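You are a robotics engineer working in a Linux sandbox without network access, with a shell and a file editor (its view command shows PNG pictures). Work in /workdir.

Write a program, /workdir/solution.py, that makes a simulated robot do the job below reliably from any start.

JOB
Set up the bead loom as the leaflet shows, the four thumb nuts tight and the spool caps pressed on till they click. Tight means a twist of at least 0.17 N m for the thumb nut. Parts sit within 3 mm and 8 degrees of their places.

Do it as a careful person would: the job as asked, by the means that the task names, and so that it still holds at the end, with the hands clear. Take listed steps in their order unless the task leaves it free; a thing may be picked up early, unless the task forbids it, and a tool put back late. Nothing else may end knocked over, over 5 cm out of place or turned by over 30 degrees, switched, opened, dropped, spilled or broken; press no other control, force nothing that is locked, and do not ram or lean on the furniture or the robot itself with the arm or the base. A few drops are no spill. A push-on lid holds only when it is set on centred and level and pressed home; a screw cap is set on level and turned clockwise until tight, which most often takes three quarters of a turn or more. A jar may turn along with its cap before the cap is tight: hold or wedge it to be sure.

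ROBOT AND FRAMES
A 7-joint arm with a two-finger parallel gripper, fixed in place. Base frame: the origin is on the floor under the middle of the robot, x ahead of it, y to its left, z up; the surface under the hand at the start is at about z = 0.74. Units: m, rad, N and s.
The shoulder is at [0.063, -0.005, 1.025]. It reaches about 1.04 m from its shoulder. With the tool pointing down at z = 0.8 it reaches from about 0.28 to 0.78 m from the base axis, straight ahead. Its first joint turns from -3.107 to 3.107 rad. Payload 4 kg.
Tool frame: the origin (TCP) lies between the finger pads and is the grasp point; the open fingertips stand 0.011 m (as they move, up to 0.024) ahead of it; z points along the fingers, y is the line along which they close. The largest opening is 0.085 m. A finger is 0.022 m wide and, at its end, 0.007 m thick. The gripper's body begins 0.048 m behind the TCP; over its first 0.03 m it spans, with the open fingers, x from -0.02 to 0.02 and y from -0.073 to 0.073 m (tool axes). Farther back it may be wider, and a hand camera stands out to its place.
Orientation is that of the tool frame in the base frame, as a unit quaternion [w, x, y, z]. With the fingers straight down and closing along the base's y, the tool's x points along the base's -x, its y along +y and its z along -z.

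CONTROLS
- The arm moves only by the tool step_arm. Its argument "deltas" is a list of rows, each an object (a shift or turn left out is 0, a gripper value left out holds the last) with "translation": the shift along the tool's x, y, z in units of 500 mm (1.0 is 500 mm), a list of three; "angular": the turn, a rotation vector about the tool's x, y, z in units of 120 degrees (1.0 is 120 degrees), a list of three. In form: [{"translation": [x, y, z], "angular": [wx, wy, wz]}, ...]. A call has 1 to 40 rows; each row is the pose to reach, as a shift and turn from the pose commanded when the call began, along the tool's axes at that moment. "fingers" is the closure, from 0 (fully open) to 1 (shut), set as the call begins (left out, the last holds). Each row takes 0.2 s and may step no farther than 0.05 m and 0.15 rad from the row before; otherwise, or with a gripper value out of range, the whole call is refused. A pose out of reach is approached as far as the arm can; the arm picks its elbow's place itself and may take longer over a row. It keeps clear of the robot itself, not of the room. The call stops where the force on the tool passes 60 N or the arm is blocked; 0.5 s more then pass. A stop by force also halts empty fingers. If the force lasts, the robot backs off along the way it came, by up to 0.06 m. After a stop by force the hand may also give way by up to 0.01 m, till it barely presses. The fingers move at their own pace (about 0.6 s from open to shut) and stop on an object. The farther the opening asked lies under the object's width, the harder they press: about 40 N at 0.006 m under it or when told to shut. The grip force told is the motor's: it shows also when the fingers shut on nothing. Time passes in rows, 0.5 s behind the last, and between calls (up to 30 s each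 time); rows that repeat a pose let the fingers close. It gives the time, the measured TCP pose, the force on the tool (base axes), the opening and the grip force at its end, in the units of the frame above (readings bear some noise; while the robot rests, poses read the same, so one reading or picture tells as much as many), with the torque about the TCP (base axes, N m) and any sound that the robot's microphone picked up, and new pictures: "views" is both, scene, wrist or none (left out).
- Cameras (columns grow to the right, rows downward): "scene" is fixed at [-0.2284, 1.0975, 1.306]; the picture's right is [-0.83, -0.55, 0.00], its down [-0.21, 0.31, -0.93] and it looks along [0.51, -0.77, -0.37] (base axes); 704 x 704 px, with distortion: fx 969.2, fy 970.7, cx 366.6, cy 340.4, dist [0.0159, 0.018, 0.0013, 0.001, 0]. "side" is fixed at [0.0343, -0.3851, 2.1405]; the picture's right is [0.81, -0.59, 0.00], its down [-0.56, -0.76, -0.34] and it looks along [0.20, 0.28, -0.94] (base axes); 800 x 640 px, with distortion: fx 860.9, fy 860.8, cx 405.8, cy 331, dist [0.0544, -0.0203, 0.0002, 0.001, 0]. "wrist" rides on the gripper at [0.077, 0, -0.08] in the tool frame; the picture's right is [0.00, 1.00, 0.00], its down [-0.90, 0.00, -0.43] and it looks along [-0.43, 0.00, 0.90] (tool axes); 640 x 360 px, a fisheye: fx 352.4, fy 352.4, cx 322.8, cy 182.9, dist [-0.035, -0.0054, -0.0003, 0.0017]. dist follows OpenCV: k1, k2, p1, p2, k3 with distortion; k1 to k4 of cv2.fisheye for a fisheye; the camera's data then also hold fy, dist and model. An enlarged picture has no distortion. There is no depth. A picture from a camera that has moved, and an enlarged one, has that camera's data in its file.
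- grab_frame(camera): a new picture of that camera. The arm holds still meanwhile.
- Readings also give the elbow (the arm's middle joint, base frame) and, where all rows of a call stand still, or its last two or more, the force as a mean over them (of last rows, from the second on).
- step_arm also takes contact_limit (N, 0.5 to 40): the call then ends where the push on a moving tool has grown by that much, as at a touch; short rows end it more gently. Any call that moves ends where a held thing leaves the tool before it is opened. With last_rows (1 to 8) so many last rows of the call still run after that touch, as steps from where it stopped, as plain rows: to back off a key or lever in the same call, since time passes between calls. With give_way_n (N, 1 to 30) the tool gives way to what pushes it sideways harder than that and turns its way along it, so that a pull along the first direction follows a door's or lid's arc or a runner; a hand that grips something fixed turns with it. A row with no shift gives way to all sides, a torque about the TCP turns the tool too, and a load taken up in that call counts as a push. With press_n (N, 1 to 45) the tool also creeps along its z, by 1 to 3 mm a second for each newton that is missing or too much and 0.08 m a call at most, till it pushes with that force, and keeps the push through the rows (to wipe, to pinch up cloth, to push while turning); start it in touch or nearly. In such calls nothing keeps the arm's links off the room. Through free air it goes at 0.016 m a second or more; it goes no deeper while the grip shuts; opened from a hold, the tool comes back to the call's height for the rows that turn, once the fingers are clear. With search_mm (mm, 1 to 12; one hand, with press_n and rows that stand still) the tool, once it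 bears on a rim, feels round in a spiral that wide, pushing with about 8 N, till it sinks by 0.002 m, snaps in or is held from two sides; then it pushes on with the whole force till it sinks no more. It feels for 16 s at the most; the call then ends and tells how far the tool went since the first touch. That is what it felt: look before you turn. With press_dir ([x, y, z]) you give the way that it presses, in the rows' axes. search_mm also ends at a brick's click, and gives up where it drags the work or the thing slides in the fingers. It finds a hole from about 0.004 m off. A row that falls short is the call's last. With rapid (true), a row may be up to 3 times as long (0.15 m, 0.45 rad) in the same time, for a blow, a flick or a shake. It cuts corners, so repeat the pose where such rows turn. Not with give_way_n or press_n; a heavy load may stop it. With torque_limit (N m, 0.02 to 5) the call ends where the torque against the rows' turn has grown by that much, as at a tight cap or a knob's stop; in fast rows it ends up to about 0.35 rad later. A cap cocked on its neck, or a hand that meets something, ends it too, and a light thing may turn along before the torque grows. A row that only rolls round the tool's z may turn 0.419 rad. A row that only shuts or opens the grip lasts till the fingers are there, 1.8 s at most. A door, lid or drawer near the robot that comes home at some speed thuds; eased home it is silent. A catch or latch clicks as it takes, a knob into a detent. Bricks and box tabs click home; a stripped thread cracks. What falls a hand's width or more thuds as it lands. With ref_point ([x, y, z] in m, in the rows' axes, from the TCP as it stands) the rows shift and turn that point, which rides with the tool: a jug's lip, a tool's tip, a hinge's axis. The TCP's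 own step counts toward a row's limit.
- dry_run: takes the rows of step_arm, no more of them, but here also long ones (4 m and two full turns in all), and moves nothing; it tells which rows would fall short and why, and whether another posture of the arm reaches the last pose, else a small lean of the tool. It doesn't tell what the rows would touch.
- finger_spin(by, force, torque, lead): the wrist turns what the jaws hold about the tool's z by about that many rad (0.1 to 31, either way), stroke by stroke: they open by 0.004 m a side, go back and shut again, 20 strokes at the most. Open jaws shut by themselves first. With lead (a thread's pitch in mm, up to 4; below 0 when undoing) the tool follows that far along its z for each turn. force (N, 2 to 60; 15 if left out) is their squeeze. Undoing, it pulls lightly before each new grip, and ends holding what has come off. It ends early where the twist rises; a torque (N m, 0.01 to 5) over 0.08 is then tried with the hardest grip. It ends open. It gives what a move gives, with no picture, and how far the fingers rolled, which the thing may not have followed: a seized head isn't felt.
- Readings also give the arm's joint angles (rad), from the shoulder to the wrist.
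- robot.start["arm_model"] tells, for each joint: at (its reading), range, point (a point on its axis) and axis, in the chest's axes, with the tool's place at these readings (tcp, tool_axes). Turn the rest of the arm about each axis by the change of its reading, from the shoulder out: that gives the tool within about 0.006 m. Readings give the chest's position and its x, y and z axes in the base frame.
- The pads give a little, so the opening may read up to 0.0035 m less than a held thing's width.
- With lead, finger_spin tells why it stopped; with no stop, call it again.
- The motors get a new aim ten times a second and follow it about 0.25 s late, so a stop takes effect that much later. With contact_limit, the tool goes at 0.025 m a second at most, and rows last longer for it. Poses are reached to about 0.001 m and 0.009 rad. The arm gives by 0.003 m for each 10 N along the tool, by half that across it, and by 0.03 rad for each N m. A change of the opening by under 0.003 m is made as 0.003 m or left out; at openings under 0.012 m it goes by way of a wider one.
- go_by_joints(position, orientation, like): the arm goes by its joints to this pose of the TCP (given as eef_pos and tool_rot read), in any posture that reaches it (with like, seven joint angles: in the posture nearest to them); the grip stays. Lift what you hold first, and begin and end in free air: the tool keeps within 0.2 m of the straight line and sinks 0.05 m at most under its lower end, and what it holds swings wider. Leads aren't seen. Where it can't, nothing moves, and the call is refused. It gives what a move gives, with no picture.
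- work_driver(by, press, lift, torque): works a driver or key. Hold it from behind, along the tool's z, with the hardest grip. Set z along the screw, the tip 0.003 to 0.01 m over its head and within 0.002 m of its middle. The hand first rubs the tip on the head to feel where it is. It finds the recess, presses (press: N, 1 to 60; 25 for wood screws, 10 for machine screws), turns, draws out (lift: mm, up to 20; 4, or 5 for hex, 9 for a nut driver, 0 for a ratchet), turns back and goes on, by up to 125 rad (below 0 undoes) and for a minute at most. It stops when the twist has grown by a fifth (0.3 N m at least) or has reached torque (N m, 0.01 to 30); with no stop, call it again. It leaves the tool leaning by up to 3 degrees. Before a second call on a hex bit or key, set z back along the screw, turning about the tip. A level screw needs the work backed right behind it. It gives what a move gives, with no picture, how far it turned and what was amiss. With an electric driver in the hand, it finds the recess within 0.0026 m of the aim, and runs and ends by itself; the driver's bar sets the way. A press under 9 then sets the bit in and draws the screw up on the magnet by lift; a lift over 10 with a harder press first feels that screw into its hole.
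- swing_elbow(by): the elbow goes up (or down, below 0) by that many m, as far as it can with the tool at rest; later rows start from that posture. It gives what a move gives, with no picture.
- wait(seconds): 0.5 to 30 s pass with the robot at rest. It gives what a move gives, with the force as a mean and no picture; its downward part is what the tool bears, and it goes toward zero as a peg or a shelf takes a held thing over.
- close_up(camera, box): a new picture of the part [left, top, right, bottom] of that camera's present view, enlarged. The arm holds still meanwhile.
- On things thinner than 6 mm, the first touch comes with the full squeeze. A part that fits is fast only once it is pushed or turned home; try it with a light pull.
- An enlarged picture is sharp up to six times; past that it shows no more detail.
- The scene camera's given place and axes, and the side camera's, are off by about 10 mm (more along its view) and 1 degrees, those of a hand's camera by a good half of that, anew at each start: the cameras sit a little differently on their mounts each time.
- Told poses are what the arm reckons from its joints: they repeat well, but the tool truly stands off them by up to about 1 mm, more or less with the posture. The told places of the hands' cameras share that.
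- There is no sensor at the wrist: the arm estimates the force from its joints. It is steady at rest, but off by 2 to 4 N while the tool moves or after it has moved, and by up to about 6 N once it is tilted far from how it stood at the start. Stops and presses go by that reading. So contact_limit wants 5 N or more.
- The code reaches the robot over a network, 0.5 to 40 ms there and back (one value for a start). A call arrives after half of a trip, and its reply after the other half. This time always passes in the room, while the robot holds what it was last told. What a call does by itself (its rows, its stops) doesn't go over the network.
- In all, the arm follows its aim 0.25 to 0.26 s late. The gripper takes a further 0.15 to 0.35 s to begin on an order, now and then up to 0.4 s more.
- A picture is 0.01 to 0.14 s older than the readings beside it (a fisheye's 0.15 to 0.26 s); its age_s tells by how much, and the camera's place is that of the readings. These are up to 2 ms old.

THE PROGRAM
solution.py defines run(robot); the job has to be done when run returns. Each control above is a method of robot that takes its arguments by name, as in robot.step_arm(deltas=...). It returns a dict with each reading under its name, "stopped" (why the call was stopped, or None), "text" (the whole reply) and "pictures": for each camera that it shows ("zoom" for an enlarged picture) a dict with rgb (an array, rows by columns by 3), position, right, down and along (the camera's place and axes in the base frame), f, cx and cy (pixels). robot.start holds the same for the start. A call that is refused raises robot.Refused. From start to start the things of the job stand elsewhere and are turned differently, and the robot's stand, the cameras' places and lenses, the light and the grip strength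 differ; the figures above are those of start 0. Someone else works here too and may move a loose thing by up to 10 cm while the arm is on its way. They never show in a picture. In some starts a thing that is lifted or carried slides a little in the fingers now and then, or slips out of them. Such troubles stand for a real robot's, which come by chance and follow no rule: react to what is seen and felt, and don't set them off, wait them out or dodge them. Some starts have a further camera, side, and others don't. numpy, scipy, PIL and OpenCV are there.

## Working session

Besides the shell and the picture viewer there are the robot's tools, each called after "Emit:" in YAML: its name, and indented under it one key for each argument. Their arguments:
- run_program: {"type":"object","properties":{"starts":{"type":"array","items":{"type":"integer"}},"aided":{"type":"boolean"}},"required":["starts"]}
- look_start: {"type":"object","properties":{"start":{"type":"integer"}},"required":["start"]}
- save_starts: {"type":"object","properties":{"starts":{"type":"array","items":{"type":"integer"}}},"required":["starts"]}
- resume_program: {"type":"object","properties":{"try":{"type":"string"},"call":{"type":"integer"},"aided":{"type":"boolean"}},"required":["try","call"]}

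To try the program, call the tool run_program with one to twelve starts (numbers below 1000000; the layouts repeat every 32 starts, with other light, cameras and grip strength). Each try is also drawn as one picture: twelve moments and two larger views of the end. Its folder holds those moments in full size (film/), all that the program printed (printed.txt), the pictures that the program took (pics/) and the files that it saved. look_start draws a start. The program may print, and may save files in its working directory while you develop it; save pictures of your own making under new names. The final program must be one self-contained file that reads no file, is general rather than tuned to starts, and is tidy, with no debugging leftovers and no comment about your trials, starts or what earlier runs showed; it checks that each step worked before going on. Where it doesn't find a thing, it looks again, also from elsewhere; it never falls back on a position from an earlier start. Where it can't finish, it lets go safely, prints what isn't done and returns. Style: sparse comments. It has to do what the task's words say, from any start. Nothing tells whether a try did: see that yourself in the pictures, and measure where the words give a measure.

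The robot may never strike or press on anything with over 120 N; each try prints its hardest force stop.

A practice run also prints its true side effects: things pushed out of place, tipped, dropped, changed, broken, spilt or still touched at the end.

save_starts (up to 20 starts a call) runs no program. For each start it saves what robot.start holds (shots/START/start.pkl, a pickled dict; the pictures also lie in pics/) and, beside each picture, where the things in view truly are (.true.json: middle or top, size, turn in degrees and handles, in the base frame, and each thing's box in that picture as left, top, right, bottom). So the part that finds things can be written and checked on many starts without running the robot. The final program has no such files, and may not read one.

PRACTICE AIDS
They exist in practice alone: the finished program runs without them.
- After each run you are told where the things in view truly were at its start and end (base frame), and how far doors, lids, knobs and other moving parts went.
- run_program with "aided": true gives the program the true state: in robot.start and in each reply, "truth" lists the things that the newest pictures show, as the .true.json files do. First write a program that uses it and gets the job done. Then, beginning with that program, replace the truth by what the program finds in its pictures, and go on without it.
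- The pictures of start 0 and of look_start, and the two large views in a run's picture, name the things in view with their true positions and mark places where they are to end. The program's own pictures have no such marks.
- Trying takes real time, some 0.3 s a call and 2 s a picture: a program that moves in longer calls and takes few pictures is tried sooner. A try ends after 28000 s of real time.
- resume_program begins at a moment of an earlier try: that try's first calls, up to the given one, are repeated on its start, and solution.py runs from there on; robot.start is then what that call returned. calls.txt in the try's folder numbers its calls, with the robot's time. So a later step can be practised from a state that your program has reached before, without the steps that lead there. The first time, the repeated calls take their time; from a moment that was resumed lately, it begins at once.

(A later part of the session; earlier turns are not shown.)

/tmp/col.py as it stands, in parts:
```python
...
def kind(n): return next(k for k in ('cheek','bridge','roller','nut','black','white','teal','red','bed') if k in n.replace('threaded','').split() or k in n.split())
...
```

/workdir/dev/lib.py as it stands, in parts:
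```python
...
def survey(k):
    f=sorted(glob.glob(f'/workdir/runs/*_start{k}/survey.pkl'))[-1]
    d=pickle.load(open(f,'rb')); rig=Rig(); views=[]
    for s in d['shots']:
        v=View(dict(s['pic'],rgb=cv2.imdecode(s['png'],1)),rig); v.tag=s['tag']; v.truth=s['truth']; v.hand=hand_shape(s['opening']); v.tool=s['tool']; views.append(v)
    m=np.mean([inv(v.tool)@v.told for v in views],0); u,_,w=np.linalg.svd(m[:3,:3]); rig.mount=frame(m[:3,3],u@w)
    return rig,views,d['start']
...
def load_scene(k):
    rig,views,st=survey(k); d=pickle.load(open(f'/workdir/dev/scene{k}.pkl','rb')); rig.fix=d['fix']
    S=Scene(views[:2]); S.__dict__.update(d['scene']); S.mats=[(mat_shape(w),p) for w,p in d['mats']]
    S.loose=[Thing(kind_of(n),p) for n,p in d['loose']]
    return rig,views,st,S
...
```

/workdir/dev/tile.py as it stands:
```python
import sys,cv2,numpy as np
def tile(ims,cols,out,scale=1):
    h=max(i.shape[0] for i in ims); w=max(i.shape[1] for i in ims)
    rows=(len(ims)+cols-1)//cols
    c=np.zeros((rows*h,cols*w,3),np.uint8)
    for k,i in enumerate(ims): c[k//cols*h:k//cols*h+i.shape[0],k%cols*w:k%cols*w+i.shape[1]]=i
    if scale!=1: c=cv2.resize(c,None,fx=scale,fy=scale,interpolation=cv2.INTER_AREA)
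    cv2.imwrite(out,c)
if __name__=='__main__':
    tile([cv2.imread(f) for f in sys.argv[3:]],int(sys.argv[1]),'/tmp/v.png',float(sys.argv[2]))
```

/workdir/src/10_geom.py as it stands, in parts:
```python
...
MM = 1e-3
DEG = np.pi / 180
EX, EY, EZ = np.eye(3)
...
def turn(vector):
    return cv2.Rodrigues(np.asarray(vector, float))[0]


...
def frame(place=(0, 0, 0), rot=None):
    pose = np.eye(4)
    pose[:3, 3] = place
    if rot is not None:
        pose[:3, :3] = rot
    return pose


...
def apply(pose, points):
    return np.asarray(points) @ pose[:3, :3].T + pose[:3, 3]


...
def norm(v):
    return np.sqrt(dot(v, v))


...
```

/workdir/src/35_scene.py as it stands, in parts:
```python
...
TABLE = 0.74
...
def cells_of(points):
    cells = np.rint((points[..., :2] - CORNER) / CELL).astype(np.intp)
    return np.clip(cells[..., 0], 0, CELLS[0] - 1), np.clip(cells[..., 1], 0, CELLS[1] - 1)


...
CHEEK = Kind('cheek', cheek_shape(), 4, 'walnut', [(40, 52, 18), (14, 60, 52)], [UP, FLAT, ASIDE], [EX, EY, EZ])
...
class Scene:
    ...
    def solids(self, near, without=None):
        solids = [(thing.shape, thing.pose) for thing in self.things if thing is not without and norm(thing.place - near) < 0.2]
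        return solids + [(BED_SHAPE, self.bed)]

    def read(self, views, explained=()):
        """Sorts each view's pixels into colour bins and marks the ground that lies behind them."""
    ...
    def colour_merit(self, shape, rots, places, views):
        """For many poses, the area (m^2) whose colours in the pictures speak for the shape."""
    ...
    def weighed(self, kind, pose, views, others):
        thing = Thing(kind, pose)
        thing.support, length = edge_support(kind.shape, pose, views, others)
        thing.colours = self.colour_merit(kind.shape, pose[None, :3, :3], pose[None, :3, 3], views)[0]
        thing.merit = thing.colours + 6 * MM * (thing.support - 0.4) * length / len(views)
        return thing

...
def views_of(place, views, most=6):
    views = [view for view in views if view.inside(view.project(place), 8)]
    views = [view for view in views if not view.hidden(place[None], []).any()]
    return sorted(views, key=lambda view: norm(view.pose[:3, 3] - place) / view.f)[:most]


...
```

```bash
cd /workdir && cat src/35_scene.py
```

```text
# ---------------------------------------------------------------- finding the things

TABLE = 0.74
CELL, CORNER, CELLS = 2 * MM, np.array([0.1, -0.8]), (500, 800)
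BIN_LOW, BIN_STEP, BIN_COUNT = np.array([-2.3, -1.2, -0.8]), np.array([0.1, 0.02, 0.03]), (33, 115, 76)
UNSEEN, PLAIN, RIM, BED = range(4)


def evidence_table():
    """For each ground and colour bin: how much the bin speaks for each colour against that ground (-1 to 1)."""
    bins = np.indices(BIN_COUNT).reshape(3, -1).T * BIN_STEP + BIN_LOW
    fits = np.zeros((len(bins), len(COLOURS)), np.float32)
    for k, modes in enumerate(TINTS.values()):
        for mode in modes:
            fits[:, k] = np.maximum(fits[:, k], np.exp(-0.5 * norm((bins - mode[:3]) / mode[3:]) ** 2))
    table = np.zeros((4, *fits.shape), np.float32)
    for ground, colour in ((PLAIN, 'plain'), (RIM, 'walnut'), (BED, 'wood')):
        behind = np.maximum(fits[:, 0], fits[:, COLOURS.index(colour)])
        table[ground, :, :-1] = np.log((fits[:, :-1] + 0.03) / (behind[:, None] + 0.05)) / 3
        table[ground, :, 0] = 2 * behind ** 0.25 - 1
    return table


def tones(rgb):
    logs = np.log(rgb.astype(np.float32) + 12)
    return logs @ np.array([[1 / 3, 1, 0], [1 / 3, -1, 1], [1 / 3, 0, -1]], np.float32)


def commonest_tone(views):
    pixels = np.vstack([tones(cv2.resize(view.rgb, (64, 64), interpolation=cv2.INTER_AREA)).reshape(-1, 3) for view in views])
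    pixels = pixels[pixels[:, 0] > np.median(pixels[:, 0]) - 0.5]
    counts, *ticks = np.histogram2d(pixels[:, 1], pixels[:, 2], 160, [[-0.4, 0.4]] * 2)
    peak = np.unravel_index(ndimage.gaussian_filter(counts, 2).argmax(), counts.shape)
    hue = np.array([ticks[0][peak[0]], ticks[1][peak[1]]])
    return np.median(pixels[norm(pixels[:, 1:] - hue) < 0.02], 0).astype(np.float32)


def cells_of(points):
    cells = np.rint((points[..., :2] - CORNER) / CELL).astype(np.intp)
    return np.clip(cells[..., 0], 0, CELLS[0] - 1), np.clip(cells[..., 1], 0, CELLS[1] - 1)


def stamp(image, points, value):
    """Raises the map to the value within the points' outline."""
    corners = cv2.convexHull(np.rint((points[:, 1::-1] - CORNER[::-1]) / CELL * 16).astype(np.int32))
    mask = cv2.fillConvexPoly(np.zeros(CELLS, np.uint8), corners, 1, cv2.LINE_8, 4) > 0
    image[mask] = np.maximum(image[mask], value[mask] if np.ndim(value) else value)


def overhead(views, z, image_of):
    """The mean over the views of something in their pixels, as a map at that height."""
    sums = np.zeros((*CELLS, 2), np.float32)
    for view in views:
        seen = (view.ground > 0).astype(np.float32)
        sums += cv2.warpPerspective(cv2.merge([image_of(view) * seen, seen]), view.plane(CORNER, TABLE + z * MM),
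                                    CELLS[::-1], flags=cv2.INTER_LINEAR | cv2.WARP_INVERSE_MAP)
    return sums[..., 0] / np.maximum(sums[..., 1], 1)


def search_map(image, boxes, yaws):
    """For each cell, the best match of a pattern of weighted boxes (mm) over the yaws, and that yaw."""
    half = int(np.hypot(np.abs(boxes)[:, :2].max(), np.abs(boxes)[:, 2:4].max()) * MM / CELL) + 1
    offsets = (np.indices((2 * half + 1,) * 2).T.swapaxes(0, 1) - half) * CELL / MM
    best, best_yaw = np.full(CELLS, -np.inf, np.float32), np.zeros(CELLS)
    for yaw in yaws:
        x, y = np.moveaxis(offsets @ turn(EZ * yaw)[:2, :2], -1, 0)
        pattern = np.zeros(x.shape, np.float32)
        for x0, x1, y0, y1, weight in boxes:
            pattern[(x >= x0) & (x <= x1) & (y >= y0) & (y <= y1)] = weight
        match = cv2.filter2D(image, -1, pattern / pattern.clip(0).sum(), borderType=cv2.BORDER_CONSTANT)
        best_yaw[match > best] = yaw
        best = np.maximum(best, match)
    return best, best_yaw


def peaks(match, yaws, count, apart, least):
    found, match = [], match.copy()
    while len(found) < count and match.max() > least:
        row, column = np.unravel_index(match.argmax(), CELLS)
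        found.append((frame([*(CORNER + CELL * np.array([row, column])), TABLE], turn(EZ * yaws[row, column])), match.max()))
        cv2.circle(match, (int(column), int(row)), int(apart / CELL), -9.0, -1)
    return found


def about(x, y):
    return -x / 2, x / 2, -y / 2, y / 2


class Kind:
    """A sort of part: how its colour shows in maps (height, length, width), the attitudes that it can rest in,
    and the half turns that keep its rough outline."""

    def __init__(self, name, shape, count, colour, prints, attitudes, flips=()):
        self.name, self.shape, self.count, self.prints = name, shape, count, prints
        self.colour = COLOURS.index(colour)
        self.attitudes = [turn(np.array([x, y, 0]) * DEG) for x, y in attitudes]
        self.flips = [np.eye(4)] + [frame(rot=turn(axis * np.pi)) for axis in flips]
        self.turned = not shape.boxes


UP, OVER, FLAT, ASIDE = (0, 0), (180, 0), (90, 0), (0, 90)
CHEEK = Kind('cheek', cheek_shape(), 4, 'walnut', [(40, 52, 18), (14, 60, 52)], [UP, FLAT, ASIDE], [EX, EY, EZ])
ROLLER = Kind('roller', roller_shape(), 2, 'wood', [(16, 80, 22)], [ASIDE])
BRIDGE = Kind('bridge', bridge_shape(), 2, 'wood', [(14, 122, 18)], [UP, FLAT], [EX])
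NUT = Kind('thumb nut', nut_shape(), 4, 'brass', [(15, 22, 22)], [UP, OVER, (0, 64), (0, -64), ASIDE, (0, -90)])
BLACK_SPOOL = Kind('black spool', spool_shape('black'), 1, 'black', [(17, 26, 26)], [UP, ASIDE])
WHITE_SPOOL = Kind('white spool', spool_shape('pale'), 1, 'wood', [(37, 24, 24), (15, 36, 36)], [UP, ASIDE])
CAP = Kind('spool cap', cap_shape(), 2, 'yellow', [(13, 14, 14)], [UP, ASIDE], [EX])
TEAL_TIN = Kind('teal tin', tin_shape('teal'), 1, 'teal', [(26, 32, 32)], [UP, ASIDE], [EX])
RED_TIN = Kind('red tin', tin_shape('red'), 1, 'red', [(26, 32, 32)], [UP, ASIDE], [EX])
LARGE_KINDS, SMALL_KINDS = [CHEEK, ROLLER, BRIDGE, TEAL_TIN, RED_TIN], [NUT, BLACK_SPOOL, WHITE_SPOOL, CAP]
KINDS = LARGE_KINDS + SMALL_KINDS
BED_SHAPE, LEAFLET_SHAPE = bed_shape(), leaflet_shape()
ON_TABLE = looseness([0.03, 0.03, 1.5 * MM], [0.003, 0.003, 0.2])


class Thing:
    def __init__(self, kind, pose):
        self.kind, self.shape, self.pose = kind, kind.shape, pose
        self.merit = self.colours = self.support = 0.0

    @property
    def place(self):
        return self.pose[:3, 3]


class Scene:
    """Where everything is: the table's front edge, the bed, the mats, the leaflet, the loose and the fitted parts."""

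    def __init__(self, views):
        self.evidence, self.random = evidence_table(), np.random.default_rng(1)
        self.tone = commonest_tone(views)
        self.grounds = np.full(CELLS, PLAIN, np.uint8)
        self.floor, self.cloth, self.clutter = np.zeros((3, *CELLS), np.float32)
        self.bed = self.leaflet = None
        self.front, self.mats, self.loose, self.fitted = 0.0, [], [], []

    @property
    def things(self):
        return self.loose + [Thing(kind, self.bed @ pose) for kind, pose in self.fitted]

    def solids(self, near, without=None):
        solids = [(thing.shape, thing.pose) for thing in self.things if thing is not without and norm(thing.place - near) < 0.2]
        return solids + [(BED_SHAPE, self.bed)]

    def read(self, views, explained=()):
        """Sorts each view's pixels into colour bins and marks the ground that lies behind them."""
        for view in views:
            if view.bins is None:
                rgb = cv2.GaussianBlur(view.rgb, (0, 0), 0.8)
                tone = tones(rgb) - self.tone
                tone[rgb.min(-1) > 243] = (0.9, 0, 0)
                bins = np.rint((tone - BIN_LOW) / BIN_STEP).astype(np.int32)
                view.bins = np.ravel_multi_index(np.moveaxis(bins, -1, 0), BIN_COUNT, mode='clip').astype(np.int32)
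            view.ground = cv2.warpPerspective(self.grounds, view.plane(CORNER, TABLE + 4 * MM), tuple(view.size), flags=cv2.INTER_NEAREST)
            if self.bed is not None:
                view.cover(BED_SHAPE, self.bed, BED, 2 * MM)
            if self.leaflet is not None:
                view.cover(LEAFLET_SHAPE, self.leaflet, UNSEEN)
            view.cover(view.hand, view.pose @ inv(view.rig.eye), UNSEEN, 2.5 * MM)
            for thing in explained:
                view.cover(thing.shape, thing.pose, UNSEEN, 1.0 * MM)

    def colour_map(self, views, z, colour):
        return overhead(views, z, lambda view: self.evidence[view.ground, view.bins, colour])

    def find_table(self, views):
        self.grounds[:] = PLAIN
        self.read(views)
        plain = self.colour_map(views, 0, COLOURS.index('plain')) > 0.3
        row = 20 + int(np.argmax(np.convolve(plain[:, 150:-150].mean(1), np.repeat([1, -1], 10), 'same')[20:200]))
        gain = np.cumsum(plain[row + 4:row + 20].mean(0) - 0.5)
        first, last = np.argmin(gain[:CELLS[1] // 2]), CELLS[1] // 2 + np.argmax(gain[CELLS[1] // 2:])
        self.front = CORNER[0] + row * CELL
        self.grounds[:] = UNSEEN
        self.grounds[row + 1:, first + 3:last - 3] = PLAIN

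    def find_bed(self, views):
        """The bed's rough pose, perhaps half a turn off."""
        self.bed = None
        self.read(views)
        wood = self.colour_map(views, BED_TOP, COLOURS.index('wood'))
        pattern = [(*about(370, 180), -1), (*about(340, 150), 1)]
        found = peaks(*search_map(wood, pattern, np.arange(0, np.pi, 4 * DEG)), 1, 0.1, 0.15)
        return found[0][0] if found else None

    def settle_bed(self, pose, views):
        """Calibrates the camera on the bed and tells its two long sides apart."""
        marks = apply(pose, BED_SHAPE.patches[:, :3])
        views = [view for view in views if view.inside(view.project(marks)).mean() > 0.15]
        self.read(views)
        outlines = [copy.copy(view) for view in views]
        for view in outlines:
            wood = (self.evidence[PLAIN, view.bins, COLOURS.index('wood')] > 0.1).astype(np.uint8)
            view.rgb = cv2.merge([cv2.medianBlur(60 + 100 * wood, 9)] * 3)
        pose = calibrate(bed_board(6.0, 0.0).done(), pose, outlines, [30, 30, 20, 20, 14, 14, 10, 10, 7, 7, 5, 3], ON_TABLE)
        pose = calibrate(BED_SHAPE, pose, views, [3, 3, 2, 2, 1.5], ON_TABLE)
        pose = max((pose, pose @ frame(rot=turn(EZ * np.pi))), key=lambda p: edge_support(BED_SHAPE, p, views)[0])
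        self.bed = calibrate(BED_SHAPE, frame([*pose[:2, 3], TABLE], pose[:3, :3]), views, [1.5, 1, 1, 0.6, 0.6, 0.4, 0.4], ON_TABLE)
        return edge_support(BED_SHAPE, self.bed, views)[0]

    def find_leaflet(self, views):
        self.leaflet = None
        self.read(views)
        light = overhead(views, 2, lambda view: np.clip(tones(view.rgb)[..., 0] - self.tone[0], -0.2, 0.4))
        light[:int((self.front + 0.15 - CORNER[0]) / CELL)] = 0
        y = LEAFLET_WIDTH / 2
        pattern = [(-10, 10, -y - 14, y + 14, -0.85), (1, 10, -y, y, 1)]
        for pose, _ in peaks(*search_map(light, pattern, np.arange(-30, 31, 1.5) * DEG), 1, 0.1, 0.1):
            pose = pose @ frame(2 * MM * EZ, turn(EY * LEAFLET_LEAN))
            prior = looseness([0.02, 0.03, MM], [0.002, 0.05, 0.05], turn(EZ * np.arctan2(pose[1, 0], pose[0, 0])))
            self.leaflet = fit(LEAFLET_SHAPE, pose, views, [20, 20, 14, 10, 7, 4, 2, 1], prior)

    def find_mats(self, views):
        self.mats = []
        self.floor[:] = 0
        self.grounds[self.grounds == RIM] = PLAIN
        self.read(views)
        rims = np.maximum(self.colour_map(views, 7, COLOURS.index('walnut')), -0.5) + 0.5
        for width in MAT_WIDTHS:
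            pattern = [(*about(MAT_LENGTH + 1, width + 1), 1), (*about(MAT_LENGTH - 10, width - 10), 0)]
            shape = mat_shape(width)
            for pose, _ in peaks(*search_map(rims, pattern, np.arange(0, np.pi, 2 * DEG)), 2, 0.2, 0.3):
                pose = fit(shape, pose, views, [4, 3, 2, 1], ON_TABLE, [(BED_SHAPE, self.bed)])
                self.mats.append((edge_support(shape, pose, views)[0], shape, pose))
        self.mats.sort(key=lambda mat: -mat[0])
        self.mats = [(shape, pose) for k, (support, shape, pose) in enumerate(self.mats)
                     if support > 0.3 and all(norm(pose[:3, 3] - better[2][:3, 3]) > 0.15 for better in self.mats[:k])]
        for shape, pose in self.mats:
            stamp(self.floor, apply(pose, shape.hulls[0]), MAT_TOP * MM)
        inside = self.floor > 0
        rim = ndimage.binary_dilation(inside, iterations=2) & ~ndimage.binary_erosion(inside, iterations=5)
        self.grounds[rim & (self.grounds == PLAIN)] = RIM

    def find_clutter(self, views):
        """Heights for the cloth and for whatever else the models don't explain."""
        self.read(views, self.things)
        cloth = ndimage.binary_opening(self.colour_map(views, 6, COLOURS.index('cloth')) > 0.1, iterations=2)
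        self.cloth = np.minimum(0.5 * CELL * ndimage.distance_transform_edt(ndimage.binary_closing(cloth, iterations=3)), 35 * MM)
        odd = ndimage.binary_opening(self.colour_map(views, 10, 0) < -0.3, np.ones((2, 2))) & (self.cloth == 0)
        self.clutter = np.maximum(self.cloth, odd * (self.floor + 6 * MM))

    def bearing(self):
        """The heights that parts rest on."""
        heights = self.floor.copy()
        stamp(heights, apply(self.bed, BED_SHAPE.hulls[0]), BED_TOP * MM)
        return heights

    def colour_merit(self, shape, rots, places, views):
        """For many poses, the area (m^2) whose colours in the pictures speak for the shape."""
        points = shape.patches[:, :3] @ rots.swapaxes(1, 2) + places[:, None]
        colours, merit = shape.patches[:, 7].astype(int), np.zeros(len(rots))
        for view in views:
            facing = (unit(view.pose[:3, 3] - places)[:, None] @ rots)[:, 0] @ shape.patches[:, 3:6].T
            which, patch = np.nonzero(facing > 0)
            pixels = view.project(points[which, patch])
            u, v = np.clip(pixels + 0.5, 0, view.size - 1).astype(np.intp).T
            evidence = self.evidence[view.ground[v, u], view.bins[v, u], colours[patch]] * view.inside(pixels)
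            merit += np.bincount(which, evidence * facing[which, patch] * shape.patches[patch, 6], len(rots))
        return merit / len(views)

    def guesses(self, kind, near, views):
        """For each attitude, the best pose by colour, and whether the ground is level there."""
        shape, bearing = kind.shape, self.bearing()
        shifts = np.array([(x, y, 0) for x in (-5, 0, 5) for y in (-5, 0, 5)]) * MM
        for attitude in kind.attitudes:
            yaws = [0] if kind.turned and abs(attitude[2, 2]) > 0.99 else np.arange(0, np.pi, 15 * DEG)
            rots = np.repeat([turn(EZ * yaw) @ attitude for yaw in yaws], len(shifts), 0)
            places, level = near + np.tile(shifts, (len(yaws), 1)), None
            for scatter in (1.0, 0.8, 0.6, 0.4, None):
                rims = shape.rims @ rots.swapaxes(1, 2) + places[:, None] * [1, 1, 0]
                places[:, 2] = TABLE + (bearing[cells_of(rims)] - rims[..., 2]).max(1)
                merits = self.colour_merit(shape, rots, places, views)
                pose = frame(places[merits.argmax()], rots[merits.argmax()])
                if scatter is None or merits.max() < -0.1 * shape.radius ** 2:
                    break
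                under, middle = cells_of(apply(pose, shape.rims)), cells_of(pose[:3, 3] + 0.4 * shifts)
                level = bearing[middle].min() == bearing[under].max() and not self.cloth[under].any() and level is not False
                noise = self.random.normal(size=(40, 6)) * scatter * (np.arange(40) > 0)[:, None]
                lean = 0 if level else min(12 * DEG, 4 * MM / shape.radius)
                rots = Rotation.from_rotvec(noise[:, 3:] * [lean, lean, 6 * DEG]).as_matrix() @ pose[:3, :3]
                places, level = pose[:3, 3] + noise[:, :3] * 3 * MM, bool(level)
            yield merits.max(), pose, level

    def weighed(self, kind, pose, views, others):
        thing = Thing(kind, pose)
        thing.support, length = edge_support(kind.shape, pose, views, others)
        thing.colours = self.colour_merit(kind.shape, pose[None, :3, :3], pose[None, :3, 3], views)[0]
        thing.merit = thing.colours + 6 * MM * (thing.support - 0.4) * length / len(views)
        return thing

    def recognise(self, kind, near, views, others):
        """The thing of that kind that best explains the pictures near a place, or None."""
        views = views_of(near, views)
        guesses = list(self.guesses(kind, near, views)) if views else []
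        found = []
        for merit, pose, level in guesses:
            if merit > max(0.0, 0.6 * max(guess[0] for guess in guesses)):
                prior = looseness([4 * MM, 4 * MM, 0.5 * MM], [0.005, 0.005, 0.2]) if level else looseness(3 * MM, 0.2)
                rough = fit(kind.shape, pose, views, [3, 2.5, 2, 1.5], prior, others)
                for flip in kind.flips:
                    fitted = fit(kind.shape, rough @ flip, views, [1.5, 1, 0.7, 0.5], prior, others, pose @ flip)
                    found.append(self.weighed(kind, fitted, views, others))
        return max(found, key=lambda thing: thing.merit, default=None)

    def missing(self, kind):
        return kind.count - sum(thing.kind is kind for thing in self.things)

    def seeds(self, kind, views, count):
        for z, length, width in kind.prints:
            colours = overhead(views, z, lambda view: self.evidence[view.ground, view.bins, kind.colour].clip(0))
            pattern = [(*about(length + 12, width + 12), -0.4), (*about(length, width), 1)]
            matches = search_map(colours, pattern, np.arange(0, np.pi, np.pi if length == width else 12 * DEG))
            for seed, match in peaks(*matches, count, min(kind.shape.radius + 5 * MM, 35 * MM), max(0.02, 0.2 * matches[0].max())):
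                yield seed[:3, 3] + min(z, 20) * MM * EZ

    def candidates(self, kind, views):
        for near in self.seeds(kind, views, self.missing(kind) + 1):
            thing = self.recognise(kind, near, views, self.solids(near))
            if thing and plausible(thing):
                yield thing

    def find_parts(self, views):
        """Takes the best explanations first, till each kind has its number."""
        self.loose = []
        for kinds in (LARGE_KINDS, LARGE_KINDS, SMALL_KINDS, SMALL_KINDS, KINDS):
            kinds = [kind for kind in kinds if self.missing(kind)]
            if kinds:
                self.read(views, self.things)
                candidates = [thing for kind in kinds for thing in self.candidates(kind, views)]
                for thing in sorted(candidates, key=lambda thing: -thing.merit):
                    if self.missing(thing.kind) and not any(overlap(thing, other) for other in self.things):
                        self.loose.append(thing)


def views_of(place, views, most=6):
    views = [view for view in views if view.inside(view.project(place), 8)]
    views = [view for view in views if not view.hidden(place[None], []).any()]
    return sorted(views, key=lambda view: norm(view.pose[:3, 3] - place) / view.f)[:most]


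def plausible(thing):
    return thing.support > 0.4 and thing.colours > 0.08 * thing.shape.radius ** 2


def overlap(a, b):
    if norm(a.place - b.place) > a.shape.radius + b.shape.radius:
        return False
    for one, other in ((a, b), (b, a)):
        inner = apply(inv(other.pose) @ one.pose, 0.8 * one.shape.patches[:, :3])
        if other.shape.holds(inner).mean() > 0.08:
            return True
    return False
```

```bash
cd /workdir && cat dev/lib.py dev/t_scene.py dev/dbg.py dev/x_survey.py dev/all_scene.sh; ls runs | head -50; ls dev
```

```text
import sys,glob,pickle,os
sys.path.insert(0,'/workdir/dev')
exec(compile(''.join(open(f).read() for f in sorted(glob.glob('/workdir/src/*.py'))),'src','exec'))
from tile import tile
def start(k): return pickle.load(open(f'/workdir/shots/{k}/start.pkl','rb'))
def draw(view,shape,pose,im=None,col=(0,255,0),others=(),reach=.5):
    im=view.rgb[...,::-1].copy() if im is None else im
    m=match_edges(view,shape,pose,reach*MM,others)
    if m is None: return im
    for p,n,c,o in zip(m['pixels'],m['normals'],m['clear'],m['offsets']):
        t=n[::-1]*[1,-1]*1.5
        good=c>.5 and abs(o)<max(.35*MM,m['pixel'])
        cv2.line(im,tuple(((p-t)*16).astype(int).tolist()),tuple(((p+t)*16).astype(int).tolist()),col if good else (0,0,255),1,cv2.LINE_AA,4)
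    return im
class Rig:
    def __init__(s): s.fix=np.eye(4); s.mount=np.eye(4)
    @property
    def eye(s): return s.mount@s.fix
def survey(k):
    f=sorted(glob.glob(f'/workdir/runs/*_start{k}/survey.pkl'))[-1]
    d=pickle.load(open(f,'rb')); rig=Rig(); views=[]
    for s in d['shots']:
        v=View(dict(s['pic'],rgb=cv2.imdecode(s['png'],1)),rig); v.tag=s['tag']; v.truth=s['truth']; v.hand=hand_shape(s['opening']); v.tool=s['tool']; views.append(v)
    m=np.mean([inv(v.tool)@v.told for v in views],0); u,_,w=np.linalg.svd(m[:3,:3]); rig.mount=frame(m[:3,3],u@w)
    return rig,views,d['start']
def ortho(views,z=.745,res=.001,x0=.15,x1=1.05,y0=-.7,y1=.7):
    X,Y=np.meshgrid(np.arange(x1,x0,-res),np.arange(y1,y0,-res),indexing='ij'); P=np.stack([X,Y,0*X+z],-1)
    best=np.full(X.shape,9.); out=np.zeros(X.shape+(3,),np.uint8)
    for v in views:
        px=v.project(P); ok=v.inside(px,2)
        ok[ok]=~v.hidden(P[ok],[])
        d=norm(P[...,:2]-v.pose[:2,3]); ok&=d<best; best[ok]=d[ok]; out[ok]=sample(v.rgb,px[ok])
    return out
def calibrated(k):
    rig,views,st=survey(k); rig.fix,P=pickle.load(open('/workdir/dev/cal.pkl','rb'))[k]
    return rig,views,st,P
def kind_of(n): return next(k for k in KINDS if all(w in n.split() for w in k.name.split()))
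def load_scene(k):
    rig,views,st=survey(k); d=pickle.load(open(f'/workdir/dev/scene{k}.pkl','rb')); rig.fix=d['fix']
    S=Scene(views[:2]); S.__dict__.update(d['scene']); S.mats=[(mat_shape(w),p) for w,p in d['mats']]
    S.loose=[Thing(kind_of(n),p) for n,p in d['loose']]
    return rig,views,st,S
def crops(views,place,things,r=.045,size=250,others=()):
    out=[]
    for v in views:
        c=v.project(place); h=r*v.f/apply(inv(v.pose),place)[2]; s=size/(2*h)
        im=cv2.warpAffine(v.rgb[...,::-1],np.array([[s,0,size/2-s*c[0]],[0,s,size/2-s*c[1]]]),(size,size),flags=cv2.INTER_CUBIC)
        for t in things:
            m=match_edges(v,t.shape,t.pose,.5*MM,others)
            if m is None: continue
            for p,cl,o in zip((m['pixels']-c)*s+size/2,m['clear'],m['offsets']):
                cv2.circle(im,tuple(p.round().astype(int).tolist()),0,(0,255,0) if cl>.5 and abs(o)<max(.35*MM,m['pixel']) else (0,0,255),-1)
        out.append(im)
    while len(out)<6: out.append(np.zeros((size,size,3),np.uint8))
    return np.hstack(out[:6])
exec(open('/workdir/dev/lib.py').read())
import time
def kind_of(n): return next(k for k in KINDS if all(w in n.split() for w in k.name.split()))
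for k in map(int,sys.argv[1:]):
    rig,views,st=survey(k); sv=[v for v in views if v.tag=='survey']; T=[time.time()]
    S=Scene(sv); S.find_table(sv); P=S.find_bed(sv); T.append(time.time())
    sup=S.settle_bed(P,views); T.append(time.time())
    S.find_table(sv); S.find_leaflet(sv); S.find_mats(sv); T.append(time.time())
    S.find_clutter(sv); S.find_parts(views); S.find_clutter(sv); T.append(time.time())
    tb=[t for t in st['truth'] if 'bed' in t['name']][0]
    yaw=lambda P: np.arctan2(P[1,0],P[0,0])/DEG
    L=S.leaflet
    print(k,'front %.3f'%S.front,'bed err %.1f %.1f sup %.2f'%(norm(S.bed[:2,3]-tb['centre'][:2])*1e3,wrap((yaw(S.bed)-tb['yaw'])*DEG)/DEG,sup),'leaf',None if L is None else '%.0f %.2f'%(np.arccos(L[2,2])/DEG,edge_support(LEAFLET_SHAPE,L,sv,within=MM)[0]),'mats',len(S.mats),'n',len(S.loose),'t',round(T[-1]-T[0]))
    for t in st['truth']:
        if 'bed' in t['name']: continue
        kd=kind_of(t['name']); c=[x for x in S.loose if x.kind is kd]
        if not c: print('   MISSING',t['name'],t['centre'],t['tilt']); continue
        x=min(c,key=lambda x:norm(x.place-t['centre'])); e=(x.place+(x.pose[:3,2]*.002 if kd is BRIDGE else 0)-t['centre'])*1e3
        tilt=np.arccos(np.clip(x.pose[2,2],-1,1))/DEG; tt=t['tilt']
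        if 'spool' in kd.name: tilt,tt=min(tilt,180-tilt),min(tt,180-tt)
        if kd is ROLLER: tilt=tt
        ye=wrap((yaw(x.pose)-t['yaw'])*DEG)/DEG if kd is CHEEK else 0
        if norm(e)>3.5 or abs(tilt-tt)>5 or abs(ye)>4: print('   BAD',t['name'],t['centre'],t['tilt'],'e',e.round(1),'tilt',round(tilt),'yawerr',round(ye),'sup %.2f merit %.0f'%(x.support,x.merit*1e6))
    print('   min sup',{kd.name.split()[0]:(round(min(x.support for x in c),2),round(min(x.colours for x in c)/kd.shape.radius**2,2)) for kd in KINDS for c in [[x for x in S.loose if x.kind is kd]] if c}) if os.environ.get('V') else 0
    pickle.dump(dict(fix=rig.fix,scene={**{a:b for a,b in S.__dict__.items() if a not in('evidence','loose','mats')}},mats=[(s.high[1]*2e3,p) for s,p in S.mats],loose=[(x.kind.name,x.pose) for x in S.loose]),open(f'/workdir/dev/scene{k}.pkl','wb'))
exec(open('/workdir/dev/lib.py').read())
rows=[]
for arg in sys.argv[1:]:
    k,name,x,y=arg.split(','); rig,views,st,S=load_scene(int(k)); kd=next(q for q in KINDS if name in q.name); p=np.array([float(x),float(y),.752])
    S.loose=[t for t in S.loose if norm(t.place[:2]-p[:2])>.02]; S.read(views,S.things); vs=views_of(p,views)
    print(arg,'seeds',[((s[:2]-p[:2])*1e3).round().tolist() for s in S.seeds(kd,views,4)])
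    print('   ',[(round(m*1e6),l) for m,_,l in S.guesses(kd,p,vs)])
    t=S.recognise(kd,p,views,S.solids(p)); print('   ',t and (t.place.round(4),'sup %.2f col %.2f tilt %.0f'%(t.support,t.colours/kd.shape.radius**2,np.arccos(t.pose[2,2])/DEG)))
    rows.append(crops(vs,p+[0,0,.01],[t] if t else [],r=kd.shape.radius*1.5,size=220))
cv2.imwrite('/tmp/s.png',np.vstack(rows))


def run(robot):
    import pickle, time
    arm = Arm(robot); K = arm.kinematics; shots = []; t0=time.time()
    def snap(box, tag):
        r = robot.close_up(camera='wrist', box=box); p = r['pictures']['zoom']
        ok, png = cv2.imencode('.png', p['rgb'])
        shots.append(dict(tag=tag, pic={k: v for k, v in p.items() if k != 'rgb'}, png=png, tool=arm.tool, opening=arm.opening, q=arm.joints, truth=r.get('truth')))
    up = shifted(arm.aim, EZ * (1.10 - arm.aim[2, 3])); arm.line(up)
    for yaw, azs in ((np.pi/2, np.linspace(62, -40, 6)), (-np.pi/2, np.linspace(-62, 40, 6))):
        for az in azs:
            ok = arm.follow(arm.arc(K.pose_at([0.52, az * DEG, 1.10, 0, 0, yaw])), 2)
            if not ok: print('short', az, arm.reading['text'][:300])
            for box in ([70, 0, 330, 260], [316, 0, 576, 260]): snap(box, 'survey')
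    tr = robot.start['truth']; tr = tr['things'] if isinstance(tr, dict) else tr
    bed = [t for t in tr if 'bed' in t['name']][0]
    c = np.array(bed['centre']); c[2] = 0.77; az = np.arctan2(c[1], c[0] - .06)
    for yaw, slant, d in ((-2.7, 35, .36), (-1.5, 5, .36), (-1.5, 38, .36), (0.0, 0, .36), (1.5, 38, .36), (2.7, 5, .36)):
        T = arm.viewpoint(c, d, az + yaw, slant * DEG)
        if T[0,3] > .62 and T[2,3] < 1.06: T = shifted(T, EZ * (1.06 - T[2, 3]))
        q, room = K.postures(T)
        if room < .05: print('skip', yaw, slant, room); continue
        if not arm.follow(arm.arc(T), 3): print('short', yaw, arm.reading['text'][:300])
        for box in ([90, 0, 340, 250], [306, 0, 556, 250]): snap(box, 'bed')
    st = {k: v for k, v in robot.start.items() if k != 'pictures'}
    pickle.dump(dict(shots=shots, start=st), open('survey.pkl', 'wb'))
#!/bin/bash
export OMP_NUM_THREADS=1 OPENBLAS_NUM_THREADS=1
cd /workdir; A=(); B=(); i=0; for k in "$@"; do if ((i%2)); then B+=($k); else A+=($k); fi; i=$((i+1)); done
(python3 dev/t_scene.py "${A[@]}" > /tmp/a.txt 2>&1 & python3 dev/t_scene.py "${B[@]}" > /tmp/b.txt 2>&1; wait); cat /tmp/a.txt /tmp/b.txt | sed 's/np.float64//g; s/array//g' | cut -c1-220
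003_start4
004_start4
005_start4
006_start4
007_start0
007_start1
008_start10
008_start11
008_start12
008_start13
008_start2
008_start3
008_start4
008_start5
008_start6
008_start7
008_start8
008_start9
all_scene.sh
base0.py
base1.py
cal.pkl
dbg.py
hand.py
lib.py
m1.py
m2.py
m3.py
m4.py
pm.py
scene0.pkl
scene1.pkl
scene10.pkl
scene11.pkl
scene12.pkl
scene13.pkl
scene2.pkl
scene3.pkl
scene4.pkl
scene5.pkl
scene6.pkl
scene7.pkl
scene8.pkl
scene9.pkl
t_scene.py
tile.py
x_survey.py
```

View /workdir/start0/pics/000_scene.png

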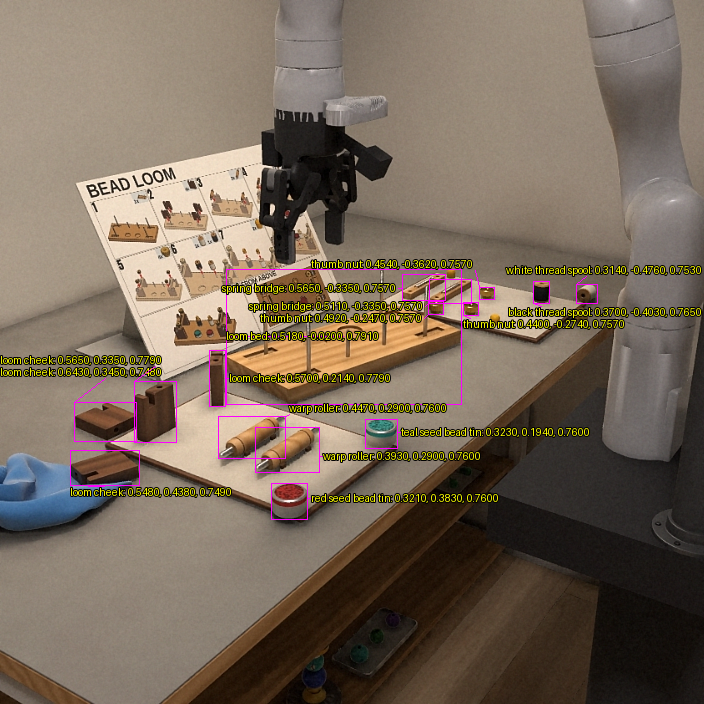

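View /tmp/s.png

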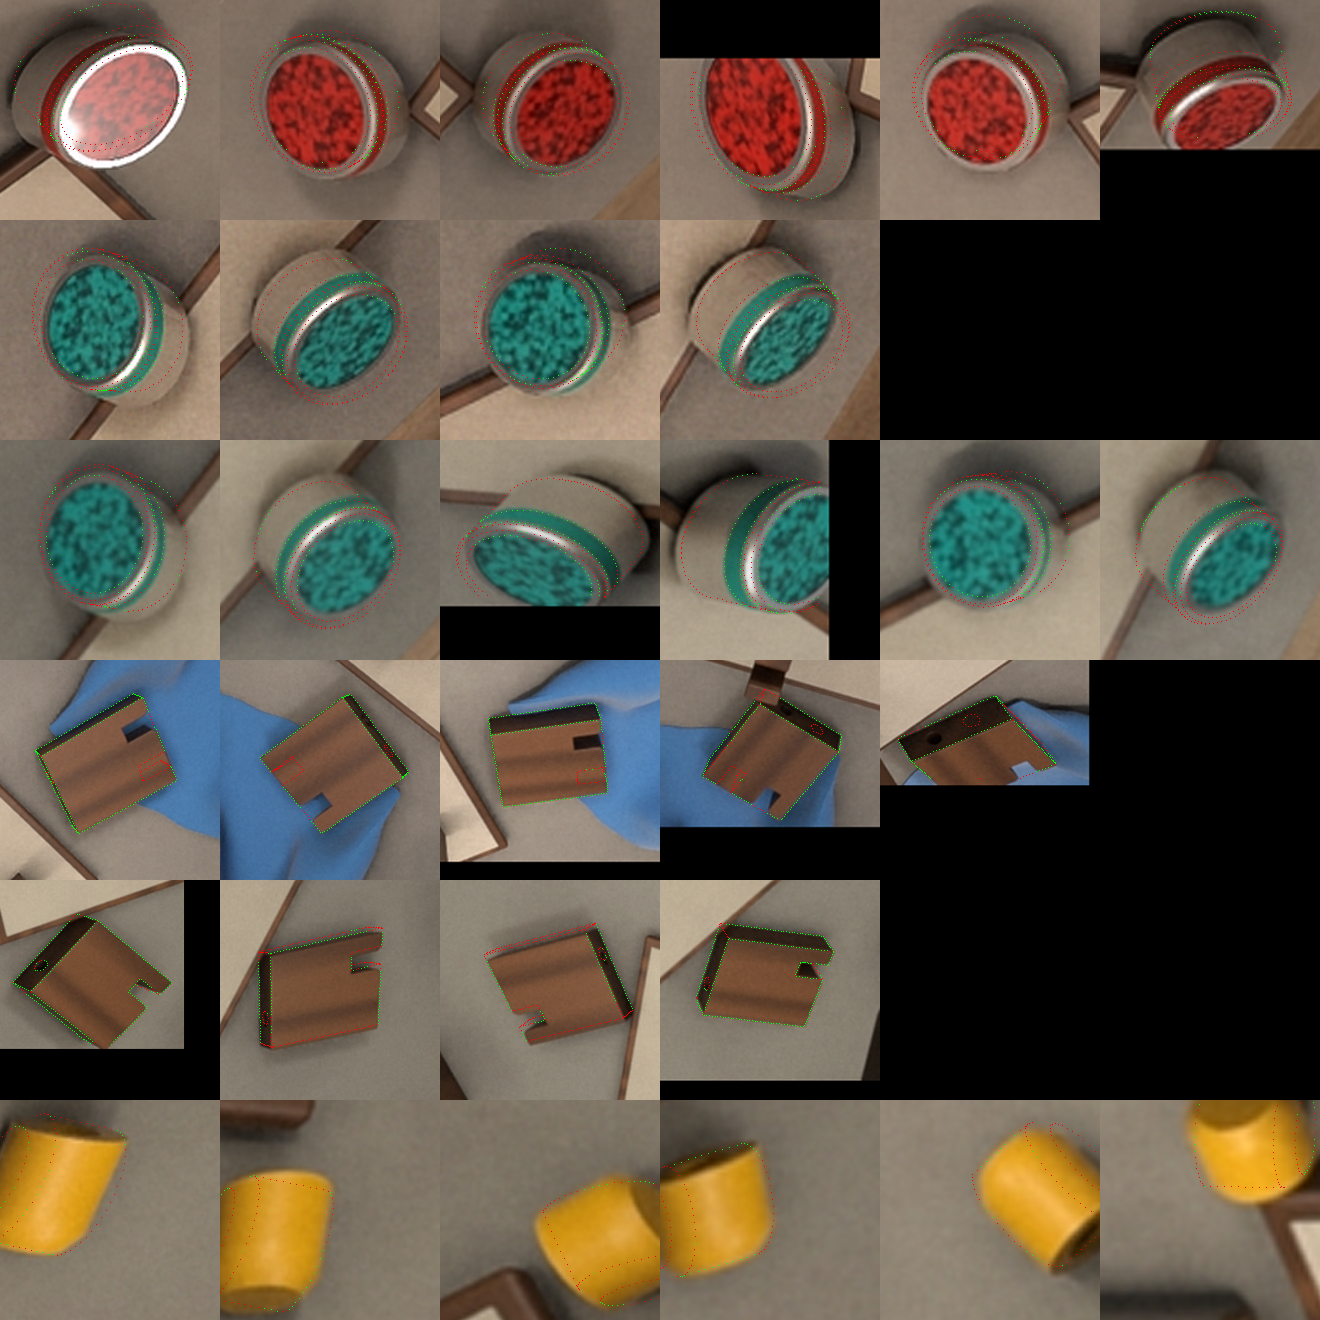

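```bash
cd /workdir && python3 - <<'E'
import re
s=open('src/35_scene.py').read()
a=s.index('    def guesses(self'); b=s.index('    def weighed(')
s=s[:a]+'''    def best_resting(self, shape, rots, places, views, bearing):
        rims = shape.rims @ rots.swapaxes(1, 2) + places[:, None] * [1, 1, 0]
        places[:, 2] = TABLE + (bearing[cells_of(rims)] - rims[..., 2]).max(1)
        merits = self.colour_merit(shape, rots, places, views)
        return merits.max(), frame(places[merits.argmax()], rots[merits.argmax()])

    def guesses(self, kind, near, views):
        """For each attitude, the best pose by colour: level, and also leaning where the ground is uneven."""
        shape, bearing = kind.shape, self.bearing()
        shifts = np.array([(x, y, 0) for x in (-5, 0, 5) for y in (-5, 0, 5)]) * MM
        for attitude in kind.attitudes:
            yaws = [0] if kind.turned and abs(attitude[2, 2]) > 0.99 else np.arange(0, np.pi, 15 * DEG)
            rots = np.repeat([turn(EZ * yaw) @ attitude for yaw in yaws], len(shifts), 0)
            merit, pose = self.best_resting(shape, rots, near + np.tile(shifts, (len(yaws), 1)), views, bearing)
            for lean in (0, min(14 * DEG, 5 * MM / shape.radius)):
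                under = cells_of(apply(pose, shape.rims) + 0.6 * shifts[:, None])
                if merit < -0.1 * shape.radius ** 2 or (lean and not np.ptp(bearing[under] + self.cloth[under])):
                    break
                for scatter in (1.0, 1.0, 0.8, 0.6, 0.45, 0.3)[0 if lean else 2:]:
                    noise = self.random.normal(size=(40, 6)) * scatter * (np.arange(40) > 0)[:, None]
                    rots = Rotation.from_rotvec(noise[:, 3:] * [lean, lean, 6 * DEG]).as_matrix() @ pose[:3, :3]
                    merit, pose = self.best_resting(shape, rots, pose[:3, 3] + noise[:, :3] * 3 * MM, views, bearing)
                yield merit, pose, not lean

'''+s[b:]
open('src/35_scene.py','w').write(s)
E
python3 dev/dbg.py 9,red,$(python3 - <<'E'
import pickle
for k,n in ((9,'red'),):
    t=[t for t in pickle.load(open(f'/workdir/runs/008_start{k}/survey.pkl','rb'))['start']['truth'] if n in t['name']][0]; print('%.3f,%.3f'%tuple(t['centre'][:2]))
E
) 0,cheek,0.548,0.438 12,cap,0.356,-0.163
cat > /tmp/d.py <<'E'
exec(open('/workdir/dev/lib.py').read())
rig,views,st,S=load_scene(0); p=np.array([.548,.438,.752])
t0=min(S.loose,key=lambda t:norm(t.place-p)); S.loose.remove(t0); S.read(views,S.things); vs=views_of(p,views)
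for f in CHEEK.flips:
    t=S.weighed(CHEEK,t0.pose@f,vs,S.solids(p)); print(round(t.support,2),t.colours*1e6,t.merit*1e6)
E
python3 /tmp/d.py
python3 - <<'E'
import json,glob,pickle,collections
c=collections.Counter()
for k in range(32):
    fs=glob.glob(f'/workdir/shots/{k}/pics/*scene.true.json'); T=json.load(open(fs[0])); T=T['things'] if isinstance(T,dict) else T
    odd=[(t['name'].split()[-1],round(t['tilt']),round((t['centre'][0]**2+t['centre'][1]**2)**.5,2)) for t in T if ('roller' not in t['name'] and t.get('tilt',0)>4) or (t['centre'][0]**2+t['centre'][1]**2)>.76**2]
    b=[t for t in T if 'bed' in t['name']][0]
    print(k,b['centre'][:2],b['yaw'],odd)
E
```

```text
9,red,0.336,0.280 seeds [[0.0, -2.0], [-2.0, 24.0], [2.0, -28.0], [-26.0, 0.0]]
    [(109, True), (170, False), (11, True)]
    (array([0.3336, 0.2799, 0.7542]), 'sup 0.42 col 0.30 tilt 9')
0,cheek,0.548,0.438 seeds [[-2.0, -8.0], [10.0, -40.0], [-22.0, 20.0], [-36.0, -12.0], [0.0, -0.0], [-12.0, -32.0], [12.0, 32.0], [22.0, -26.0]]
    [(990, True), (1666, True), (1666, False), (923, True), (1378, False)]
    (array([0.5487, 0.439 , 0.7483]), 'sup 0.70 col 1.18 tilt 89')
12,cap,0.356,-0.163 seeds [[0.0, -1.0]]
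    [(136, True), (157, True)]
    (array([ 0.3566, -0.1632,  0.7478]), 'sup 0.32 col 1.33 tilt 90')
0.7 1926.839203247555 2470.2619153518986
0.64 1540.1478125788738 2029.1312426123425
0.66 1799.1131203165355 2330.201801297178
0.83 1641.7052662773638 2436.3823108183824
0 [0.518, -0.02] 75.0 [('cheek', 90, 0.73), ('cheek', 89, 0.7), ('spool', 90, 0.57)]
1 [0.565, -0.002] -96.0 [('cheek', 0, 0.84)]
2 [0.509, -0.057] 138.0 [('cheek', 0, 0.77), ('tin', 17, 0.51), ('spool', 90, 0.82)]
3 [0.481, 0.058] -142.0 [('cheek', 89, 0.84), ('cheek', 0, 0.87), ('tin', 23, 0.75)]
4 [0.64, 0.08] -90.0 [('cheek', 0, 0.8), ('cheek', 0, 0.81), ('cheek', 0, 0.91), ('spool', 90, 0.52), ('nut', 64, 0.6), ('nut', 64, 0.68)]
5 [0.584, 0.144] 87.0 [('cheek', 0, 0.87), ('cheek', 0, 0.8), ('cheek', 0, 0.81), ('cheek', 0, 0.82), ('bridge', 0, 0.78), ('spool', 0, 0.76), ('tin', 19, 0.64), ('nut', 180, 0.6), ('nut', 64, 0.66)]
6 [0.51, -0.061] -30.0 [('tin', 20, 0.38), ('spool', 90, 0.69)]
7 [0.508, 0.076] 41.0 [('cheek', 0, 0.86), ('cheek', 90, 0.74), ('spool', 90, 0.4)]
8 [0.482, -0.006] -91.0 [('cheek', 91, 0.4), ('tin', 19, 0.37), ('spool', 90, 0.43)]
9 [0.508, 0.088] 102.0 [('spool', 90, 0.36), ('tin', 16, 0.44)]
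10 [0.54, -0.02] -90.0 [('cheek', 90, 0.74), ('tin', 17, 0.38), ('spool', 0, 0.77)]
11 [0.57, 0.028] -91.0 [('cheek', 0, 0.78), ('tin', 30, 0.46), ('spool', 90, 0.42), ('tin', 18, 0.53)]
12 [0.503, 0.008] 174.0 [('cheek', 0, 0.83), ('cheek', 90, 0.44), ('spool', 90, 0.49), ('spool', 90, 0.39)]
13 [0.531, 0.047] 166.0 [('cheek', 0, 0.88), ('cheek', 90, 0.7), ('cheek', 90, 0.79), ('tin', 29, 0.51), ('tin', 18, 0.45)]
14 [0.463, 0.082] -138.0 [('cheek', 90, 0.77), ('cheek', 0, 0.79), ('tin', 20, 0.61)]
15 [0.564, -0.022] 88.0 [('cheek', 0, 0.82), ('bridge', 0, 0.81), ('tin', 21, 0.64), ('tin', 22, 0.69)]
16 [0.496, -0.03] 91.0 [('cheek', 88, 0.66), ('cheek', 90, 0.67), ('spool', 90, 0.34)]
17 [0.519, 0.031] -95.0 [('cheek', 90, 0.57), ('cheek', 0, 0.78), ('tin', 24, 0.43), ('spool', 90, 0.73)]
18 [0.519, -0.036] 0.0 [('spool', 90, 0.81), ('tin', 22, 0.45)]
19 [0.455, 0.039] -165.0 [('cheek', 90, 0.78), ('cheek', 90, 0.69)]
20 [0.459, 0.11] -11.0 [('cheek', 0, 0.85), ('spool', 90, 0.51)]
21 [0.541, -0.057] -7.0 [('cheek', 0, 0.78), ('tin', 20, 0.43)]
22 [0.515, 0.037] -96.0 [('cheek', 90, 0.68), ('tin', 29, 0.55), ('spool', 90, 0.41)]
23 [0.562, 0.03] -91.0 [('cheek', 89, 0.73), ('cheek', 90, 0.67), ('tin', 30, 0.56), ('nut', 180, 0.44)]
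24 [0.404, -0.058] -155.0 [('spool', 90, 0.4)]
25 [0.443, -0.017] -179.0 [('cheek', 90, 0.32), ('tin', 20, 0.61), ('nut', 64, 0.56)]
26 [0.589, -0.076] 90.0 [('cheek', 0, 0.83), ('cheek', 0, 0.78), ('bridge', 0, 0.82), ('tin', 21, 0.41), ('spool', 90, 0.5), ('nut', 66, 0.68)]
27 [0.554, 0.163] -176.0 [('cheek', 0, 0.78), ('cheek', 0, 0.95), ('cheek', 0, 0.86), ('tin', 22, 0.64)]
28 [0.433, 0.035] 178.0 [('tin', 21, 0.41), ('tin', 23, 0.45)]
29 [0.46, -0.102] 168.0 [('tin', 23, 0.36), ('spool', 0, 0.77), ('nut', 10, 0.56)]
30 [0.551, -0.002] 163.0 [('cheek', 0, 0.77), ('cheek', 94, 0.49), ('tin', 18, 0.49), ('spool', 90, 0.44), ('tin', 20, 0.57)]
31 [0.391, 0.136] 45.0 [('spool', 90, 0.45)]
```

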